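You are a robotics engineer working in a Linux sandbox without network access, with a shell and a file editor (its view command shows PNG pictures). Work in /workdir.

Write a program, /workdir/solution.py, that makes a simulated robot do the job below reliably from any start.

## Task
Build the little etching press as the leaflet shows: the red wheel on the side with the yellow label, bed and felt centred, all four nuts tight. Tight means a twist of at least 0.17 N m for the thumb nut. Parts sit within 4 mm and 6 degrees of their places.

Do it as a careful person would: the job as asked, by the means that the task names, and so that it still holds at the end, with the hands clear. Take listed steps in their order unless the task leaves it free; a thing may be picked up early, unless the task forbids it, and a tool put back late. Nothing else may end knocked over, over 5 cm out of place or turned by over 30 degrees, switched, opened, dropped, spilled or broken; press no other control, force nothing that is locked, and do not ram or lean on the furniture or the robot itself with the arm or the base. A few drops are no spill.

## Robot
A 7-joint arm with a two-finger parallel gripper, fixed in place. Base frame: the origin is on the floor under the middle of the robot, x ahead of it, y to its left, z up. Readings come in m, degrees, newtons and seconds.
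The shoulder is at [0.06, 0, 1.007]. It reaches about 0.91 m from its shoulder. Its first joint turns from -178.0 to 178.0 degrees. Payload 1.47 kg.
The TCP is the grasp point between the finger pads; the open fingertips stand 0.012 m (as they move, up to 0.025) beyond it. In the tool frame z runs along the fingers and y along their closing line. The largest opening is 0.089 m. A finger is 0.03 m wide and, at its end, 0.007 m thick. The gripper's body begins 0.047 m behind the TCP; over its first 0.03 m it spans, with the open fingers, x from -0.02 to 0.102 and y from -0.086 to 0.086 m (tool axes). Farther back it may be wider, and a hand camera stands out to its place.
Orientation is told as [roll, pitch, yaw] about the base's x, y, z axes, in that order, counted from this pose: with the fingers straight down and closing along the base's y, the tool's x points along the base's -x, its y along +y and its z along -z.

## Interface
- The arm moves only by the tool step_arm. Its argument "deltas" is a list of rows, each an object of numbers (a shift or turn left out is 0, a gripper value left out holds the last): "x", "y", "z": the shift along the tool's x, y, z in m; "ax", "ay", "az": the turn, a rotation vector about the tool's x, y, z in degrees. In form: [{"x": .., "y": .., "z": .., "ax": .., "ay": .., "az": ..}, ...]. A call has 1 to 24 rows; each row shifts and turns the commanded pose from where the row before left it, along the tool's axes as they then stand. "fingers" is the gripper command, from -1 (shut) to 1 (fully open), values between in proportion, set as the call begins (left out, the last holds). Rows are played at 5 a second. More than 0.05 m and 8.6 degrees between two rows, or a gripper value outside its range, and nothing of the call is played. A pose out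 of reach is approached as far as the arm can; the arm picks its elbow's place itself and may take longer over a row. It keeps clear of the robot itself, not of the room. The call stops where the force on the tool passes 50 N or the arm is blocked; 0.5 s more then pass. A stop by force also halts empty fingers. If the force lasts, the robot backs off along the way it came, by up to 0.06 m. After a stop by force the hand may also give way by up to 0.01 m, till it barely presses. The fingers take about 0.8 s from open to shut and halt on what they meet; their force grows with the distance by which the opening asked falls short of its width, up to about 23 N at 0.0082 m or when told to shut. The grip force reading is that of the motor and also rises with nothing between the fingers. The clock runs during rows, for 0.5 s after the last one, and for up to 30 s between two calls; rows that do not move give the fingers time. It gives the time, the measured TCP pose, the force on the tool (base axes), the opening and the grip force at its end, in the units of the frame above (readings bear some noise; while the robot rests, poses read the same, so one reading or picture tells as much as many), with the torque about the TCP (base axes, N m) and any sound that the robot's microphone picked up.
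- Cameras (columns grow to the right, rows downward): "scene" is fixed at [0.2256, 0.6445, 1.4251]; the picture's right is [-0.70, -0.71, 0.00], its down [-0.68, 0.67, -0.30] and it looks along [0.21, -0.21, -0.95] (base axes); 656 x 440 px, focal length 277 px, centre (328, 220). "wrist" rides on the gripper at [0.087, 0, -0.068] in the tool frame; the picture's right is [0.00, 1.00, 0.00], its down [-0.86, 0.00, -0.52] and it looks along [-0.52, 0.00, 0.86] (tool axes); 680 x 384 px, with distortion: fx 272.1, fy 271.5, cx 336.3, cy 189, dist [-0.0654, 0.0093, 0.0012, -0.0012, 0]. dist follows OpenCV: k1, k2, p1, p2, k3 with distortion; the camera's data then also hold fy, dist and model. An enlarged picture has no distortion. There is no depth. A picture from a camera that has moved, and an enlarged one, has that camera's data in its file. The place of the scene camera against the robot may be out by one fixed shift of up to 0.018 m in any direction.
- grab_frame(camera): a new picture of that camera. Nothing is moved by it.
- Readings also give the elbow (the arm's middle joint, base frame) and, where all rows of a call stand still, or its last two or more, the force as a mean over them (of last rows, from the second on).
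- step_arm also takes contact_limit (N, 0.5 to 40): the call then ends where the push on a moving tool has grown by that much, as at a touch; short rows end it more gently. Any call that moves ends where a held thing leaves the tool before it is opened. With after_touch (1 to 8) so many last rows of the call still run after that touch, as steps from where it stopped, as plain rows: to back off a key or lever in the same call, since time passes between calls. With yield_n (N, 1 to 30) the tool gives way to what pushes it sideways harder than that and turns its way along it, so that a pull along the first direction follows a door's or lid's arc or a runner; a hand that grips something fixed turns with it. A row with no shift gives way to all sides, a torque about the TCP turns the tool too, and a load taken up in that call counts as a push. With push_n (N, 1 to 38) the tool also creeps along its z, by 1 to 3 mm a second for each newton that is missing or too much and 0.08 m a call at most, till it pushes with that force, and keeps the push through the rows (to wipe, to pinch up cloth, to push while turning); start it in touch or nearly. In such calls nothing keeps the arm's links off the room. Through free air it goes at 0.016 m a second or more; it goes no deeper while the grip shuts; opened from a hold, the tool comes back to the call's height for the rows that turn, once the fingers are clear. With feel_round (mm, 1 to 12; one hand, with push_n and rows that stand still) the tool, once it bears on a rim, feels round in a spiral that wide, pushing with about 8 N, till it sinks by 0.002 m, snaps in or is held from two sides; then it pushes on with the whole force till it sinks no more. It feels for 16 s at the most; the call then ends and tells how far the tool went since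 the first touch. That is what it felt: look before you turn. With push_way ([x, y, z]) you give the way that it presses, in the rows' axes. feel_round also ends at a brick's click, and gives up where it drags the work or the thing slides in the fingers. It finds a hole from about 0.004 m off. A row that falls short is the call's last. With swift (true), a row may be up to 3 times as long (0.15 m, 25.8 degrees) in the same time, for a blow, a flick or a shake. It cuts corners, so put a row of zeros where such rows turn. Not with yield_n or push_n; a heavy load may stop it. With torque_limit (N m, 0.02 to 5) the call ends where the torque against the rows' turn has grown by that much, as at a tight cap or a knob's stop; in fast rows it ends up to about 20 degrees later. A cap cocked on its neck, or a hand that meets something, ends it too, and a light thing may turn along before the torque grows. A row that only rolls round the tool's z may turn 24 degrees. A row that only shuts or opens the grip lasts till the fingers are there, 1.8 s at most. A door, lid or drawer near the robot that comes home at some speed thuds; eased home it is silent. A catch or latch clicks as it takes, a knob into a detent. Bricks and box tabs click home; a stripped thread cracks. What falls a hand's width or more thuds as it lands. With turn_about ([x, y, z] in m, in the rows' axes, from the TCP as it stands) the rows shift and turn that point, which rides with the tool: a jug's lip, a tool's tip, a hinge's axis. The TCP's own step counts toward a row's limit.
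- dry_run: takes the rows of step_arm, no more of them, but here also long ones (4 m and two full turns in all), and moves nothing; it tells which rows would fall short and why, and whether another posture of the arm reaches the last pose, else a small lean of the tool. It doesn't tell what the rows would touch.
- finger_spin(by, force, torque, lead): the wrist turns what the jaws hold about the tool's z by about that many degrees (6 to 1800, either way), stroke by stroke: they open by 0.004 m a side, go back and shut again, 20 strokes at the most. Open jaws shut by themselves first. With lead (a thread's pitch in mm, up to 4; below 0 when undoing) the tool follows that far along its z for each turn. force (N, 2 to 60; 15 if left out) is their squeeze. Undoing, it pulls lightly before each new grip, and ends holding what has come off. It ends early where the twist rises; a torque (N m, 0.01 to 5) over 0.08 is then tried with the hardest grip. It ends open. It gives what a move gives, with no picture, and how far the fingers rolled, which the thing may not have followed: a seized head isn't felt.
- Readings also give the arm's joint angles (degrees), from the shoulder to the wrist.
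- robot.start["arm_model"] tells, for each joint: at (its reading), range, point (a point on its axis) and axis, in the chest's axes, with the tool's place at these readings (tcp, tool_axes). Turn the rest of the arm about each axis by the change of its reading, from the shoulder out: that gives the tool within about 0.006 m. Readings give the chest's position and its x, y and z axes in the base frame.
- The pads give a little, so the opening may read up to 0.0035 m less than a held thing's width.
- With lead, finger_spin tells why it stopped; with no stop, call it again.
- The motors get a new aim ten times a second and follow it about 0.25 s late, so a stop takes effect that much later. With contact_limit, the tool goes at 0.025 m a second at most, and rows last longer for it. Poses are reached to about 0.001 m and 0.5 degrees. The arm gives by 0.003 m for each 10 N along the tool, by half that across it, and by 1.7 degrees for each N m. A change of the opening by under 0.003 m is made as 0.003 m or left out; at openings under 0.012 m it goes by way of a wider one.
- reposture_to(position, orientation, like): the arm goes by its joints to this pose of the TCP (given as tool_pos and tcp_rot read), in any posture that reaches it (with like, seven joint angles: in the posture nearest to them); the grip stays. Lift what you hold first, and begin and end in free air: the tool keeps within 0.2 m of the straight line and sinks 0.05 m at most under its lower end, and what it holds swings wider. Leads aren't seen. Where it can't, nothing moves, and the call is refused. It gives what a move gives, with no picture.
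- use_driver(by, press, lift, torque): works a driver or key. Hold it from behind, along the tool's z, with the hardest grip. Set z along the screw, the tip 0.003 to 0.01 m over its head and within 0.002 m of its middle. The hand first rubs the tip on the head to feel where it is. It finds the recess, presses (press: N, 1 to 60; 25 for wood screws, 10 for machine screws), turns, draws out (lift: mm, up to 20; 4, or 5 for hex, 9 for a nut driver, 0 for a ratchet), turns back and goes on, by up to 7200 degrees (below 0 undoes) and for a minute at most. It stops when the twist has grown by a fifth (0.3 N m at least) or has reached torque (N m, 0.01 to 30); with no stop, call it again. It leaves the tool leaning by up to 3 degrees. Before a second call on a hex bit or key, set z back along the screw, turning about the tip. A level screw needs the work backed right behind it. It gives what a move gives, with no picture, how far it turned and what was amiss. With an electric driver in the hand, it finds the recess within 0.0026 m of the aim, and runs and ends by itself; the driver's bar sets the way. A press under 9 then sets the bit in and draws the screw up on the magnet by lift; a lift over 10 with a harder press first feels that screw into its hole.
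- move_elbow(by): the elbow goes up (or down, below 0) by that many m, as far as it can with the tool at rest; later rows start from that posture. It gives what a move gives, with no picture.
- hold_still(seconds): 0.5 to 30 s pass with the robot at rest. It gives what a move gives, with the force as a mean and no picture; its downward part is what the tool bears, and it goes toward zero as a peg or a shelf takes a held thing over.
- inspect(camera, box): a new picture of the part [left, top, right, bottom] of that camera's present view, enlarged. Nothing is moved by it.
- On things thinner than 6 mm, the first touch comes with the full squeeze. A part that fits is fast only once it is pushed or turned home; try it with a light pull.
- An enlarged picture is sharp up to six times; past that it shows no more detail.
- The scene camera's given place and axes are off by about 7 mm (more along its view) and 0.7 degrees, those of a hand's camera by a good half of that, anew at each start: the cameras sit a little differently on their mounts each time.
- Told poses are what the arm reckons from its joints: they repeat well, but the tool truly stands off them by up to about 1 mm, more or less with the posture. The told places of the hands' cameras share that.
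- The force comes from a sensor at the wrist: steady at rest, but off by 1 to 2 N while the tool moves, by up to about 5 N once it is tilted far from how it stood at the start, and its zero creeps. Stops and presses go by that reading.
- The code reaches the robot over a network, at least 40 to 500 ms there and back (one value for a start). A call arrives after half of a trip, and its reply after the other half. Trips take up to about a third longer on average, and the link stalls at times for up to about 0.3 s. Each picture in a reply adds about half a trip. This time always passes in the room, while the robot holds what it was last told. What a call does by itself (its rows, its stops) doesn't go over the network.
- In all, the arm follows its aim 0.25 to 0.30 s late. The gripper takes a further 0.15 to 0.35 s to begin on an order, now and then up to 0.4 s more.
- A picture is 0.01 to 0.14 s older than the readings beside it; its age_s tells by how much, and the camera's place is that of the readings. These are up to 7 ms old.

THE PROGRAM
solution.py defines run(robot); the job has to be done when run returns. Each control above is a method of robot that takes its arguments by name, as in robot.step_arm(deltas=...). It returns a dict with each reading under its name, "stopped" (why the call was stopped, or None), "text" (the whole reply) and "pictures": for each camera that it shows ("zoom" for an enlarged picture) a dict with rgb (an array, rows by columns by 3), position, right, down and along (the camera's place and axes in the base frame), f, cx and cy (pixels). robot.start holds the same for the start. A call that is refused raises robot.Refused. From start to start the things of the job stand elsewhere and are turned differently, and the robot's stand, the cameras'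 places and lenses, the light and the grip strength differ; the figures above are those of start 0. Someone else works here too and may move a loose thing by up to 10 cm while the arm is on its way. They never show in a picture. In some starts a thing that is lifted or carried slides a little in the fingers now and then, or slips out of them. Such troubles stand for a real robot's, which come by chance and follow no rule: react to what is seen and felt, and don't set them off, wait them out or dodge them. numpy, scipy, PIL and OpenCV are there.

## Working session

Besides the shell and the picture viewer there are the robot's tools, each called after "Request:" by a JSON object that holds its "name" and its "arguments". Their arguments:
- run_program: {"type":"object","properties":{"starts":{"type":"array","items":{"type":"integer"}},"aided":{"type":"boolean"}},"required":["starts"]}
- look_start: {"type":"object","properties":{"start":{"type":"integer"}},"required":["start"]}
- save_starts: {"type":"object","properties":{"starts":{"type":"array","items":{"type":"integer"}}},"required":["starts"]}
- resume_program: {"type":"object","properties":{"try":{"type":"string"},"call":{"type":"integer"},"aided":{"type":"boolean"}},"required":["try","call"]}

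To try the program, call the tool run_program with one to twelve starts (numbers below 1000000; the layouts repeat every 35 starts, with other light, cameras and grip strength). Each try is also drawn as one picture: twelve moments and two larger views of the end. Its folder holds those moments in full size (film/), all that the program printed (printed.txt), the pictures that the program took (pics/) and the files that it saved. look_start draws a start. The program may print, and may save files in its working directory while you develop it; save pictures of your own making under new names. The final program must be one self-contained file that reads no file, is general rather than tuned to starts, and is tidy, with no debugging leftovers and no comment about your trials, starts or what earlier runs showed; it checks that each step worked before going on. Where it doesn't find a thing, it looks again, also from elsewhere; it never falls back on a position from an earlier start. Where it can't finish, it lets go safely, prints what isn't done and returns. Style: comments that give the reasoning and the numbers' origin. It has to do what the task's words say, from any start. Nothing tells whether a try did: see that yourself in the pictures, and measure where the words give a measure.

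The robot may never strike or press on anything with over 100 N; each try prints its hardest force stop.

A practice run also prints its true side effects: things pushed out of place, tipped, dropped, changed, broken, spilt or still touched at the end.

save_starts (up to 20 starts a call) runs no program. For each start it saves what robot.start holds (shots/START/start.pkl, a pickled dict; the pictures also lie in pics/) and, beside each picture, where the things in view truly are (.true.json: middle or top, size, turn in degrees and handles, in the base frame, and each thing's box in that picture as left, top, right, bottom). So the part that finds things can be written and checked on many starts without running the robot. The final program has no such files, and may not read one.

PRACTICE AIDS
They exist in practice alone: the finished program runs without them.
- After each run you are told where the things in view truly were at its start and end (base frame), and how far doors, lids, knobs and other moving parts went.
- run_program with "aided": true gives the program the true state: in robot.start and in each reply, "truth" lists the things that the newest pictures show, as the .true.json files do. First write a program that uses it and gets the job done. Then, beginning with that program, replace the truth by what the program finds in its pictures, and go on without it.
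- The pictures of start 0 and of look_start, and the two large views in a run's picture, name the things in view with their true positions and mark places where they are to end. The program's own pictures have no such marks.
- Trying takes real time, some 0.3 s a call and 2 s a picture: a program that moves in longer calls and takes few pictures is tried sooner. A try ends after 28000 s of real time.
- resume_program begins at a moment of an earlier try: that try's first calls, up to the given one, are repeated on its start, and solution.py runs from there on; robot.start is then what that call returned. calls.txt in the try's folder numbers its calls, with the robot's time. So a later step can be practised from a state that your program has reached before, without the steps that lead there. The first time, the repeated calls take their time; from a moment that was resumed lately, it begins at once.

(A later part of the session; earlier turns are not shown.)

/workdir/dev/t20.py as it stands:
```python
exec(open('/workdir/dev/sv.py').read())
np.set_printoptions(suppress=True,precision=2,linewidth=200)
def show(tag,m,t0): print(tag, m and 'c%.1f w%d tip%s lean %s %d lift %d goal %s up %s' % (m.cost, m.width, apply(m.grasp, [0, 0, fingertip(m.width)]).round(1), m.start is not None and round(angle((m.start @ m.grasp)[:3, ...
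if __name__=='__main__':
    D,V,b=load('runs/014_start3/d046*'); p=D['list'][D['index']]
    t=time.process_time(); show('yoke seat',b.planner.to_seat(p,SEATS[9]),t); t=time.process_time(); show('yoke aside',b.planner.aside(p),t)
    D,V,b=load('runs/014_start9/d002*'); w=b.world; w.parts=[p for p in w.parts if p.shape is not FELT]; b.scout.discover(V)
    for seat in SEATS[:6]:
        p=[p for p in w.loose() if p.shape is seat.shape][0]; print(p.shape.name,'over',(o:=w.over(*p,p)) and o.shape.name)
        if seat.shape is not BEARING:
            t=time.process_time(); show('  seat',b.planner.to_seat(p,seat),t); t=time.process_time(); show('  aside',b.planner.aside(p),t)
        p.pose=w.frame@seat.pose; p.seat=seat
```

```bash
cd /workdir && cat dev/g_scout.py && cat dev/x_debug.py && cat dev/rep.sh && cat dev/sv.py && cat dev/t22.py
```

```text
# ---------------------------------------------------------------------------
# Finding things
# ---------------------------------------------------------------------------
# A shape at its true pose matches by 0.4 to 0.8, a paint spot or another part by less than 0.3.
FOUND = 0.33
# Large parts come first, since a small one of the same paint also fits a corner of them.
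SEARCH_ORDER = (DRIVE,), (BED,), (FELT,), (ROLLER,), (YOKE,), (BLOCK,), (BEARING, NUT)
REACH = 910  # of the arm, from its shoulder
FRAME_BOX = box((-95, 95), (-46, 46), (0, STUD_Z))


class Scout:
    """Takes the wrist camera round, and keeps the world up to date."""

    def __init__(self, pilot):
        self.pilot, self.arm, self.world = pilot, pilot.arm, pilot.world
        self.refuted = []  # finds that a close look did not bear out

    def azimuth(self, point):
        return heading(point - self.arm.shoulder)

    def seen(self, view):
        """The view, with what the jaws hold marked as standing in its way."""
        view.blockers += self.pilot.bodies(view.tool)[1:]
        return view

    def usable(self, tools):
        """The strain of each of these viewpoints; inf where the hand would come near something."""
        tools = np.array(tools)
        strain = np.maximum(self.arm.strain(tools), self.arm.strain(shift(z=40) @ tools))
        return np.array([s if s < 1 and self.pilot.room(T, 25) > 24 else np.inf for s, T in zip(strain, tools)])

    def go_to_first(self, tools):
        """Go to the first of these viewpoints that is easy to reach, or else to the easiest.

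        If none can be reached, they are all drawn toward a place where the arm is at ease.
        """
        tools, shoulder = np.array(tools), self.arm.shoulder
        easy = np.r_[shoulder[:2] + 430 * unit(tools[0, :2, 3] - shoulder[:2]), self.world.bench + 330]
        for _ in range(8):
            strain = self.usable(tools)
            if strain.min() < 1:
                return self.pilot.travel(tools[np.maximum(strain, 0.7).argmin()])
            tools[:, :3, 3] += 0.2 * (easy - tools[:, :3, 3])
        raise Mishap("no viewpoint could be reached")

    def survey(self):
        """Find everything, beginning with no knowledge of the bench."""
        self.world.__init__()
        self.pilot.withdraw()
        self.find_leaflet(self.find_frame())
        views = self.bench_views()
        self.world.top = bench_top(views, self.world.fixtures[LEAFLET].pose, self.world.things())
        self.discover(views)
        self.find_boards(views)
        # A part that has not been found might stand in the hand's way.
        for _ in range(2):
            if any(self.world.missing(seat.shape) for seat in SEATS):
                self.update(self.bench_views(vary=1))

    def find_frame(self):
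        """Look round from above for the green frame, then calibrate on it. Returns the wide views."""
        arm, world = self.arm, self.world
        centre, first = np.r_[arm.shoulder[:2], world.bench], self.azimuth(arm.tool[:3, 3])
        spots = box(*[np.arange(-850, 851, 12)] * 2, np.arange(-15, 86, 25))
        spots = centre + spots[np.abs(np.hypot(*spots.T[:2]) - 550) < 300]
        for offset in (0, 45, -45, 90, -90, 135, -135):
            views = []
            for side in np.clip(first + offset, -140, 140) + np.array([-12, 12]):
                self.pilot.travel(arm.viewpoint(centre + apply(turn(Z, side), 540 * X), 500, side, 0))
                arm.wood = wood_tone(arm.picture(arm.lens[1], 1).rgb, arm.wood)
                views.append(arm.picture(arm.lens[1], 1))
            finds = [locate(FRAME, views, spot, tumbled=False) for spot in blobs(FRAME, views, spots, 3)]
            score, T = max(finds, key=lambda find: find[0], default=(0, None))
            if score > 0.27 and self.measure_frame(T, views):
                return views
        raise Mishap("the press frame was not found")

    def measure_frame(self, T, wide):
        """Look at the frame from three sides; calibrate the camera, and see which side has the label."""
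        arm, middle, views, fingers = self.arm, apply(T, FRAME.middle), [], []
        for side, slant in ((100, 35), (0, 20), (-100, 35)):
            self.go_to_first([arm.viewpoint(middle, 420, self.azimuth(middle) + share * side, share * slant, 25)
                              for share in (1, 0.8, 0.6, 0.4)])
            views.append(arm.picture_of(apply(T, FRAME_BOX), 1.2))
            wide.append(arm.picture(arm.lens[1], 1))
            fingers.append(arm.picture(arm.lens[2] * (0.5, 0.78), 1.9))
        arm.mount[:] = np.eye(4)
        # The dark fingers show best against the brightest ground.
        sight = find_fingers(arm.mount, max(fingers, key=lambda view: np.percentile(view.rgb[view.clear()], 25)))
        poses = scattered(FRAME, T[None], 2000, 10, 4, LEVEL)
        _, T = best_fit(FRAME, poses, [view.crop(middle, 150, 0.7) for view in views], 4, guesses=[T], ways=LEVEL)
        T = calibrate(arm.mount, T, views, [sight], (5, 4, 3, 3, 2, 2, 1.5, 1.5, 1, 1, 1))
        T = max((T, T @ turn(Z, 180)), key=lambda T: label_seen(T, views))
        score = match(FRAME, T, views)
        if score < FOUND or label_seen(T, views) < 0.2:
            return False
        self.world.fixtures[FRAME], self.world.bench = Thing(FRAME, T, score), T[2, 3]
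        return True

    def find_leaflet(self, views):
        """The leaflet stands near the frame, and faces the robot more or less."""
        foot, steps = self.world.frame[:3, 3], np.arange(-240, 241, 16)
        poses = np.vstack([pose(turn(Z, self.azimuth(foot) - 90 + a)[:3, :3], foot + box(steps, steps, [0]))
                           for a in range(-60, 61, 5)])
        crops = [crop for view in views if (crop := view.crop(foot, 900, 0.5))]
        score, T = best_fit(LEAFLET, poses, crops, 10, self.world.things(), ways=FLAT)
        if score < FOUND:
            raise Mishap("the leaflet was not found")
        self.world.fixtures[LEAFLET] = Thing(LEAFLET, T, score)

    def bench_views(self, vary=0):
        """Panoramas from a zigzag along the bench, so that each thing is seen with parallax both ways.

        With vary, the stations are moved at random, to see into what was hidden before.
        """
        leaflet, views = self.world.fixtures[LEAFLET].pose, []
        stations = [(apply(leaflet, (x + vary * RANDOM.uniform(-70, 70), -110, 0)), slant + vary * RANDOM.uniform(-15, 15))
                    for x, slant in ((-290, 22), (-95, -5), (95, 22), (290, -5))]
        if np.linalg.norm(stations[0][0] - self.arm.tool[:3, 3]) > np.linalg.norm(stations[-1][0] - self.arm.tool[:3, 3]):
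            stations.reverse()
        for target, slant in stations:
            side = heading(leaflet[:3, 1]) + vary * RANDOM.uniform(-30, 30)
            self.go_to_first([self.arm.viewpoint(target, 420, side, s)
                              for s in sorted(range(-20, 41, 3), key=lambda s: abs(s - slant))])
            views.append(self.seen(self.arm.panorama()))
        return views

    def views_round(self, spot, distance=290):
        """Panoramas of that spot on the bench from three sides."""
        target = np.r_[spot[:2], self.world.bench + 20]
        sides = self.azimuth(target) + RANDOM.uniform(-20, 20) + np.array([-90, 0, 90])
        views = []
        for side in sides:
            self.go_to_first([self.arm.viewpoint(target, distance + more, side + turned, slant)
                              for more in (0, 100) for turned in (0, 30, -30) for slant in (20, 8, -8)])
            views.append(self.seen(self.arm.panorama()))
        return views

    def find_boards(self, views):
        """The boards lie square to the leaflet, each under most of its parts."""
        world, leaflet, steps = self.world, self.world.fixtures[LEAFLET].pose, np.arange(-130, 131, 8)
        reliefs = [crop.relief() for view in views if (crop := view.crop(world.frame[:3, 3], 900, 1))]
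        large = (DRIVE, ROLLER, BED, FELT)
        for board in (ROLLER_BOARD, FITTINGS_BOARD):
            middles = [part.middle for part in world.parts if (part.shape in large) == (board is ROLLER_BOARD)]
            if not middles:
                raise Mishap(f"no part of the {board.name} was found")
            spots = np.r_[np.median(middles, 0)[:2], world.bench] + box(steps, steps, [0])
            poses = np.vstack([pose((turn(Z, a) @ leaflet)[:3, :3], spots) for a in (-4, 0, 4)])
            score, T = best_fit(board, poses, reliefs, 4, world.things(), ways=FLAT, colour=False)
            world.fixtures[board] = Thing(board, T, score)

    def discover(self, views):
        """Search the views for the parts that are missing.

        A fair match is taken only after more spots have been tried for a good one.
        """
        world, leaflet = self.world, self.world.fixtures[LEAFLET].pose
        (left, near, _), (right, far, _) = world.top.min(0), world.top.max(0)
        spots = np.vstack([apply(leaflet, box(np.arange(left, right, 4), np.arange(near, far, 4), (8, 16, 24, 34, 50))),
                           apply(world.frame, box(np.arange(-96, 97, 4), np.arange(-48, 49, 4), range(62, 125, 10)))])
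        spots = spots[np.linalg.norm(spots - self.arm.shoulder, axis=1) < REACH]
        within = [(world.top, leaflet), (FRAME_BOX * 1.2, world.frame)]
        for shapes in SEARCH_ORDER:
            tried, finds = [], []
            for enough in (0.48, 0.41, FOUND):
                if not (wanted := [shape for shape in shapes if world.missing(shape) > 0]):
                    break
                count = sum(map(world.missing, wanted)) + 2
                seeds = [seed for seed in blobs(wanted[0], views, spots, count + len(tried), world.things(), within)
                         if all(np.linalg.norm(seed - old) > 6 for old in tried)][:count]
                tried += seeds
                for seed, shape in itertools.product(seeds, wanted):
                    score, T = locate(shape, views, seed, world.things())
                    finds.append(Thing(shape, T, score))
                for find in sorted(finds, key=lambda find: -find.score):
                    if find.score > enough and world.missing(find.shape) > 0 and self.plausible(find):
                        world.parts.append(find)

    def plausible(self, find):
        """A new find lies on the bench, is no known thing over again, and has not been refuted."""
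        points = apply(find.pose, find.shape.cloud)
        shared = [(other.shape.distance(apply(inv(other.pose), points), 2) < 1.5).mean() for other in self.world.parts]
        twice = any(np.linalg.norm(other.middle - find.middle) < 0.8 * min(other.shape.radius, find.shape.radius)
                    for other in self.world.parts + self.refuted if other.shape.paints == find.shape.paints)
        return self.world.on_bench(*find) and max(shared, default=0) < 0.6 and not twice

    def update(self, views):
        """Bring the frame and the loose parts up to date from new panoramas."""
        world = self.world
        if not self.follow_frame(views):
            self.refind_frame(views)
        for part in world.loose():
            crops, others = cropped(part.shape, views, part.middle), world.things(part)
            if any(view.shows(apply(part.pose, part.shape.cloud), others).mean() > 0.5 for view in crops):
                T = fit(part.shape, part.pose, crops, (2, 1.5, 1, 1), others)
                if match(part.shape, T, crops, others) < 0.8 * FOUND:
                    world.parts.remove(part)
        self.discover(views)

    def follow_frame(self, views):
        """Follow a small shift of the frame. False if the views show that it is not where it was."""
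        world = self.world
        others = world.things(world.fixtures[FRAME])
        if sum(len(shown_edges(FRAME, world.frame, view, others)) for view in views) < 200:
            return True
        T = fit(FRAME, world.frame, views, (3, 2, 1.5, 1, 0.7, 0.7), others, stiffness([3, 3, 0.05, 0.01, 0.01, 2]))
        if agreement(FRAME, T, views, others) < 0.25:
            return False
        world.move_frame(T)
        return True

    def refind_frame(self, views):
        """Search for the frame up to 12 cm from where it was."""
        world = self.world
        poses = scattered(FRAME, world.frame[None], 20000, 70, 30, FLAT)
        crops = [crop for view in views if (crop := view.crop(world.frame[:3, 3], 220, 1.5))]
        score, T = best_fit(FRAME, poses, crops, 4, guesses=[world.frame], ways=FLAT)
        if score > 0.2:
            world.move_frame(max((T, T @ turn(Z, 180)), key=lambda T: label_seen(T, crops)))

    def best_viewpoints(self, part):
        """The two viewpoints that together tell most of the part's pose, the nearer one first."""
        arm, shape = self.arm, part.shape
        for distance in 160 + 1.3 * shape.radius + np.array([0, 80, 160]):
            tools = np.array([arm.viewpoint(part.middle, distance, side, slant)
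                              for side in np.arange(0, 360, 24) + RANDOM.uniform(0, 24) for slant in (8, 25, 42)])
            strain = self.usable(tools)
            tools, strain = tools[strain < 1], strain[strain < 1]
            if len(tools) >= 8:
                break
        if len(tools) < 2:
            if not part.seat:
                self.refute(part)
            raise Mishap(f"the {shape.name} lies out of reach")
        others = self.world.things(part)
        H = np.array([information(shape, part.pose, (T @ arm.camera)[:3, 3], others) for T in tools])
        # A quarter turn of the wrist is thought worth half as much knowledge of one coordinate.
        rolls = arm.solve(tools)[:, 6]
        effort = np.abs(rolls[:, None] - arm.joints[6]) + np.abs(rolls[:, None] - rolls)
        merit = np.linalg.slogdet(H[:, None] + H + 100 * FREE)[1] - effort / 200 - 2 * (strain[:, None] ** 2 + strain ** 2)
        np.fill_diagonal(merit, -np.inf)
        return tools[list(np.unravel_index(merit.argmax(), merit.shape))]

    def close_views(self, part):
        """Two close views of the part's place. Where the frame is near, that is followed as well."""
        arm, world, shape = self.arm, self.world, part.shape
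        close, wide = [], []
        for tool in self.best_viewpoints(part):
            self.pilot.travel(tool)
            close.append(arm.picture_of(apply(part.pose, box(*zip(shape.low - 10, shape.high + 10))), 1.1))
            if (np.abs(apply(inv(world.frame), part.middle)[:2]) < (95, 50)).all():
                wide.append(arm.picture_of(apply(world.frame, FRAME_BOX), 1))
        if not self.follow_frame(wide):
            raise Mishap("the frame has moved", world.frame[:3, 3])
        return close

    def refute(self, part):
        self.world.parts.remove(part)
        self.refuted.append(part)

    def examine(self, part):
        """Measure a loose part's pose from close by."""
        shape, views, others = part.shape, self.close_views(part), self.world.things(part)
        score, T = locate(shape, views, apply(part.pose, telling_patch(shape)[0]), others, [part.pose])
        if score < FOUND or not self.world.on_bench(shape, T):
            self.refute(part)
            raise Mishap(f"the {shape.name} is not where it was", part.middle)
        # Upside down a part may have much the same outline, so that is given a fair try.
        upset = fit(shape, T @ about(shape.middle, turn(X, 180)), views, (1, 0.7, 0.5, 0.4), others)
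        part.pose, part.score = max((T, upset), key=lambda T: match(shape, T, views, others, 0.25)), score

    def follow_slabs(self, slabs):
        """See where the bed and the felt now lie in the frame. They can only have slid."""
        views = self.close_views(slabs[0])
        for slab in slabs:
            poses = scattered(slab.shape, slab.pose[None], 4000, 10, 3, FLAT)
            slab.pose = best_fit(slab.shape, poses, views, 2, self.world.things(slab), [slab.pose], FLAT)[1]




# ======================= DEBUG =======================
import pickle, time as _time, traceback, sys as _sys
LOG = open('log.txt', 'w')
np.set_printoptions(suppress=True, precision=2, linewidth=200)
_D = dict(t=0, truth={}, n=0, b=None, last=[])
def log(*a): print('%6.0f' % _D['t'], *a, file=LOG, flush=True)
_N = {DRIVE: 'drive roller', BED: 'press bed', FELT: 'felt pad', ROLLER: 'top roller', BEARING: 'brass bearing', BLOCK: 'pressure block', YOKE: 'yoke bar', NUT: 'thumb nut', FRAME: 'press frame'}
def vs_truth(shape, T):
    c = apply(T, shape.middle); L = [t for t in _D['last'] if t['name'] == _N.get(shape)]
    if not L: return ''
    t = min(L, key=lambda t: np.linalg.norm(1000 * np.array(t['centre']) - c))
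    return 'err %s true tilt %s yaw %s' % ((c - 1000 * np.array(t['centre'])).round(1), t['tilt'], t['yaw'])
def in_frame(T):
    w = _D['b'].world
    if FRAME not in w.fixtures: return ''
    L = inv(w.frame) @ T
    return 'F%s up%s yaw %.1f' % (L[:3, 3].round(1), L[:3, 2].round(2), heading(L[:3, 0]))
def snap(tag, views, items, sc=1):
    ims = []
    for v in views:
        im = np.ascontiguousarray(v.rgb[..., ::-1])
        for sh, T in items:
            for p in v.project(apply(T, sh.point[shown_edges(sh, T, v, [i for i in items if list(i)[1] is not T])])):
                cv2.circle(im, tuple(int(round(16 * x)) for x in p), 6, (255, 0, 255), -1, cv2.LINE_AA, 4)
        ims.append(im)
    _D['n'] += 1
    cv2.imwrite('o%03d_%s.jpg' % (_D['n'], tag.replace(' ', '')), np.vstack(ims) if ims[0].shape[1] > 1000 else np.hstack(ims), [1, 80])
    return _D['n']
def dump(tag, views, **more):
    w = _D['b'].world
    keep = lambda v: dict(rgb=cv2.imencode('.jpg', v.rgb, [1, 97])[1], told=v.told, f=v.f, centre=v.centre, tool=v.tool, opening=v.opening)
    with open('d%03d_%s.pkl' % (_D['n'], tag.replace(' ', '')), 'wb') as f:
        pickle.dump(dict(views=[keep(v) for v in views], mount=_D['b'].arm.mount, wood=_D['b'].arm.wood, bench=w.bench, top=w.top, truth=_D['last'],
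                         things=[(t.shape.name, t.pose, SEATS.index(t.seat) if t.seat else None) for t in w.things()], **more), f)
def wrapm(cls, name, before=None, after=None):
    old = getattr(cls, name)
    def new(self, *a, **k):
        if before: before(self, *a, **k)
        try: r = old(self, *a, **k)
        except Mishap as m:
            if not getattr(m, 'logged', 0):
                m.logged = 1; log('MISHAP in', name, ':', m)
                if name == 'go': a_ = _D['b'].arm; log('    joints', a_.joints, 'model', a_.solve(_D['goal'][None]), 'gap', np.round(gap(a_.tool, _D['goal']), 1), a_.tool[:3, 3])
                if _P: snap('mishap', _P[-2:], _D['b'].world.things()) if _P[-1].size[0] == _P[-2].size[0] else 0; dump('mishap', _P[-4:])
            raise
        if after: after(self, r, *a, **k)
        return r
    setattr(cls, name, new)
_P = []
def _read(self, reply):
    _D['t'] = reply['t']
    _D['text'] = reply['text']
    for line in reply['text'].splitlines():
        if any(k in line.lower() for k in ('sound', 'heard', 'thud', 'crack', 'click')): log('   SOUND', line)
wrapm(Arm, 'read', before=_read)
def _pic(self, r, *a): _P.append(r); del _P[:-12]
wrapm(Arm, 'picture', after=_pic)
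def _play(self, r, poses, *a, **k):
    if not r or _D.get('v'): log('     play', k.get('stride'), self.stopped[:60], 'F', self.force, 'M', self.moment, in_frame(self.tool @ _D['b'].world.load.pose if _D['b'].world.load else self.tool))
wrapm(Arm, 'play', after=_play)
wrapm(Arm, 'spin', after=lambda s, r, **k: log('   spin', k['by'], s.stopped, in_frame(s.tool), s.joints, [l for l in _D['text'].splitlines() if 'roll' in l][:1]))
wrapm(Scout, 'follow_slabs', after=lambda s, r, slabs: ([log('  slab', p.shape.name, in_frame(p.pose), vs_truth(p.shape, p.pose)) for p in slabs], snap('slabs', _P[-4::2], slabs)))
wrapm(Scout, 'close_views')
_finish = Builder.finish
def _retest(self):
    if TEST_NUTS and not self.open_seats():
        for nut in [p for p in self.world.parts if p.shape is NUT]:
            seat = nut.seat; nut.seat = None
            self.scout.examine(nut); self.fitter.grip(nut, self.planner.to_seat(nut, seat))
            self.arm.spin(by=90, force=15, torque=0.17, lead=1.0); log(_D['text'])
            self.fitter.let_go(self.world.frame @ seat.pose); nut.seat = seat
    _finish(self)
Builder.finish = _retest
TEST_NUTS = False
def _things(tag, views):
    w = _D['b'].world
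    for t in w.things():
        if not t.seat and (tag == 'survey' or id(t) not in _D.get('ids', ())): log('   ', tag, t.shape.name, '%.2f' % t.score, t.middle.round(0), 'up', t.pose[:3, 2].round(2))
    _D['ids'] = {id(t): t for t in w.things()}
    log('    missing', [s.name for s in _N if s is not FRAME and w.missing(s) > 0], 'pic', snap(tag, views, w.things())); dump(tag, views)
wrapm(Scout, 'measure_frame', after=lambda s, r, T, wide: (log('frame', r, T[:3, 3], s.world.fixtures.get(FRAME) and (s.world.frame[:3, 3], heading(s.world.frame[:3, 0]), s.world.fixtures[FRAME].score), 'mount', s.arm.mount[:3, 3], rotvec(s.arm.mount), s.arm.wood), r and snap('frame', _P[-9::3], s.world.things())))
wrapm(Scout, 'find_leaflet')
wrapm(Scout, 'find_frame')
wrapm(Scout, 'find_boards', after=lambda s, r, views: _things('survey', views))
wrapm(Scout, 'update', after=lambda s, r, views: _things('update', views))
def _ex(s, r, part):
    V = [v for v in _P[-4:]]; V = V[::2] if (np.abs(apply(inv(s.world.frame), part.middle)[:2]) < (95, 50)).all() else V[2:]
    log('  examine', part.shape.name, '%.2f' % part.score, 'moved', (part.middle - _D['was']).round(1), in_frame(part.pose), vs_truth(part.shape, part.pose), 'frame', (inv(_D['F']) @ s.world.frame)[:3, 3], '%.2f' % heading((inv(_D['F']) @ s.world.frame)[:3, 0]), 'pic', snap('ex_' + part.shape.name, V, [part]))
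    dump('ex_' + part.shape.name, V, index=s.world.things().index(part))
wrapm(Scout, 'examine', before=lambda s, p: _D.update(was=p.middle, F=s.world.frame), after=_ex)
def _plan(s, m, part, goals, drop, *a):
    log('  plan', part.shape.name, len(goals), m and 'c%.1f w%d tip%s lean %s %d lift %d' % (m.cost, m.width, apply(m.grasp, [0, 0, fingertip(m.width)]).round(1), m.start is not None and round(angle((m.start @ m.grasp)[:3, 2], -Z)), angle((m.goal @ m.grasp)[:3, 2], -Z), m.lift))
wrapm(Planner, 'plan', after=_plan)
wrapm(Fitter, 'grip', after=lambda s, r, part, move: log('  grip', '%.1f' % s.arm.opening, 'off', (inv(move.start @ move.grasp) @ s.arm.tool)[:3, 3], 'F', s.arm.force, 'j', s.arm.joints))
wrapm(Fitter, 'lift')
wrapm(Pilot, 'check_load')
def _look(s, r, goal, sure):
    p = s.world.load; v = _P[-1]; T = v.tool @ p.pose
    log('  in hand', p.pose[:3, 3] - _D['H'][:3, 3], rotvec(p.pose @ inv(_D['H'])), '%.2f' % match(p.shape, T, [v], s.world.things()), vs_truth(p.shape, T), 'goal', (inv(goal) @ r)[:3, 3], 'pic', snap('hand_' + p.shape.name, [v], [(p.shape, T), (FRAME, r @ inv(goal) @ s.world.frame)]))
    dump('hand_' + p.shape.name, [v], held=_D['H'], width=p.width, name=p.shape.name, goal=goal)
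wrapm(Fitter, 'look_at_load', before=lambda s, *a: _D.update(H=s.world.load.pose), after=_look)
wrapm(Fitter, 'lower', before=lambda s, *a: _D.update(v=1), after=lambda s, r, *a: (_D.update(v=0), log('  lowered, left %.1f' % r)))
wrapm(Fitter, 'place', after=lambda s, r, *a: r or log('  PLACE FAILED'))
wrapm(Pilot, 'go', before=lambda s, poses, stride: _D.update(goal=poses[-1]))
wrapm(Builder, 'advance', before=lambda s, seat: (_D.update(v=0), log('== seat', SEATS.index(seat), seat.shape.name, s.tries[seat], 'cpu %.0f' % _time.process_time())))
class Abort(BaseException): pass
def _guard(s, seat):
    if s.tries[seat] > 7 or _D.get('fail', 0) > 3 or _D['t'] > 4200: raise Abort()
wrapm(Builder, 'advance', before=_guard)
wrapm(Fitter, 'place', after=lambda s, r, *a: r or _D.update(fail=_D.get('fail', 0) + 1))
wrapm(Builder, 'clear_away', before=lambda s, p, *a: log('  clear away', p.shape.name))
wrapm(Builder, 'set_down')
_init = Builder.__init__
def _binit(self, robot):
    _D['b'] = self; _init(self, robot)
Builder.__init__ = _binit
class _Spy:
    def __init__(self, robot): self._r = robot
    def __getattr__(self, name):
        v = getattr(self._r, name)
        if name != 'inspect': return v
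        def f(**k):
            r = v(**k); _D['last'] = r.get('truth') or []; return r
        return f
_run = run
def run(robot):
    try: _run(_Spy(robot))
    except Abort: log('ABORT')
    except BaseException:
        log(traceback.format_exc()); raise
    finally: log('END cpu %.0f' % _time.process_time(), 'MB', __import__('resource').getrusage(0).ru_maxrss // 1024)
#!/bin/bash
# rep.sh RUN: short report of each start of a run
for d in /workdir/runs/$1_start*; do echo "## $(basename $d): $(tail -1 $d/log.txt) | $(tail -1 $d/printed.txt | cut -c1-150)"; grep -E "MISHAP|FAILED|clear away|ABORT|Error|joints |SOUND|missing \['" $d/log.txt | cut -c1-150 | head -${2:-14}; done
import os; os.environ["OPENBLAS_NUM_THREADS"]="1"
import sys,pickle,json,glob,time
for _f in sorted(glob.glob('/workdir/dev/[a-l]_*.py')):
    if not os.path.basename(_f).startswith('m_'): exec(compile('import numpy as np\n' and open(_f).read(),_f,'exec'))
def overlay(view,items,sc=1,others=()):
    im=np.ascontiguousarray(view.rgb[...,::-1]); im=cv2.resize(im,None,fx=sc,fy=sc,interpolation=cv2.INTER_CUBIC if sc>=1 else cv2.INTER_AREA)
    for sh,T in items:
        i=shown_edges(sh,T,view,others)
        for p in view.project(apply(T,sh.point[i])):
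            cv2.circle(im,tuple(int(round(16*v)) for v in (p+.5)*sc-.5),10,(255,0,255),-1,cv2.LINE_AA,4)
    return im
def grid(ims,cols,out='/workdir/m.png'):
    ims=list(ims); h=max(i.shape[0] for i in ims); w=max(i.shape[1] for i in ims)
    ims=[np.pad(i,((0,h-i.shape[0]),(0,w-i.shape[1]),(0,0))) for i in ims]
    while len(ims)%cols: ims.append(ims[0]*0)
    cv2.imwrite(out,np.vstack([np.hstack(ims[k:k+cols]) for k in range(0,len(ims),cols)]))
def mk(e,mount,wood=None):
    v=View.__new__(View); v.rgb=cv2.imdecode(e['rgb'],1); v.told=e['told'].copy(); v.mount=mount; v.tool=e['tool']; v.f=e['f']; v.centre=e['centre']; v.size=np.array(v.rgb.shape[1::-1]); v._drawn={}; v.opening=e['opening']
    v.blockers=[(hand(round(v.opening),False),v.tool)]
    if wood is not None: v.wood=np.float32([wood_tone(v.rgb,wood)[0],*wood[1:]])
    return v
def survey(s):
    f=sorted(glob.glob(f'/workdir/runs/*_start{s}/survey.pkl'))[-1]
    D=pickle.load(open(f,'rb')); m=np.eye(4)
    w=wood_tone(mk(D['over'][0],m).rgb,(4.8,.28,.42))
    return {k:(v if k=='truth' else [mk(e,m,w) for e in v]) for k,v in D.items()},m
NAMES={s.name:s for s in (FRAME,LEAFLET,ROLLER_BOARD,FITTINGS_BOARD,DRIVE,BED,FELT,ROLLER,BEARING,BLOCK,YOKE,NUT)}
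def load(f):
    D=pickle.load(open(glob.glob(f)[0],'rb')); V=[mk(e,D['mount'],D['wood']) for e in D['views']]
    class R: start=pickle.load(open('/workdir/shots/0/start.pkl','rb'))
    b=Builder(R); w=b.world; w.bench=D['bench']; w.top=D['top']; L=[]
    for n,T,s in D['things']:
        t=Thing(NAMES[n],T,0.6); L.append(t)
        if NAMES[n] in (FRAME,LEAFLET,ROLLER_BOARD,FITTINGS_BOARD): w.fixtures[t.shape]=t
        else: t.seat=None if s is None else SEATS[s]; w.parts.append(t)
    D['list']=L
    return D,V,b
exec(open('/workdir/dev/t20.py').read().split("if __name__")[0])
for f,p in (('d056*',(-50.4,112.5,58.8)),('d064*',(-39.5,115.6,53.7))):
    D,V,b=load('runs/016_start8/'+f); w=b.world; T=V[-1].tool.copy(); T[:3,3]=apply(w.frame,p)
    pts=np.vstack([apply(inv(T)@t.pose,t.shape.cloud) for t in w.things()]); r=np.hypot(*pts.T[:2])
    for lo,hi in ((-77,-70),(-82,-77),(-90,-82),(-100,-90),(-120,-100),(-150,-120)):
        k=np.flatnonzero((pts[:,2]>lo)&(pts[:,2]<=hi))
        if len(k): j=k[r[k].argmin()]; print(lo,hi,pts[j].round(),r[j].round())
    print()
```

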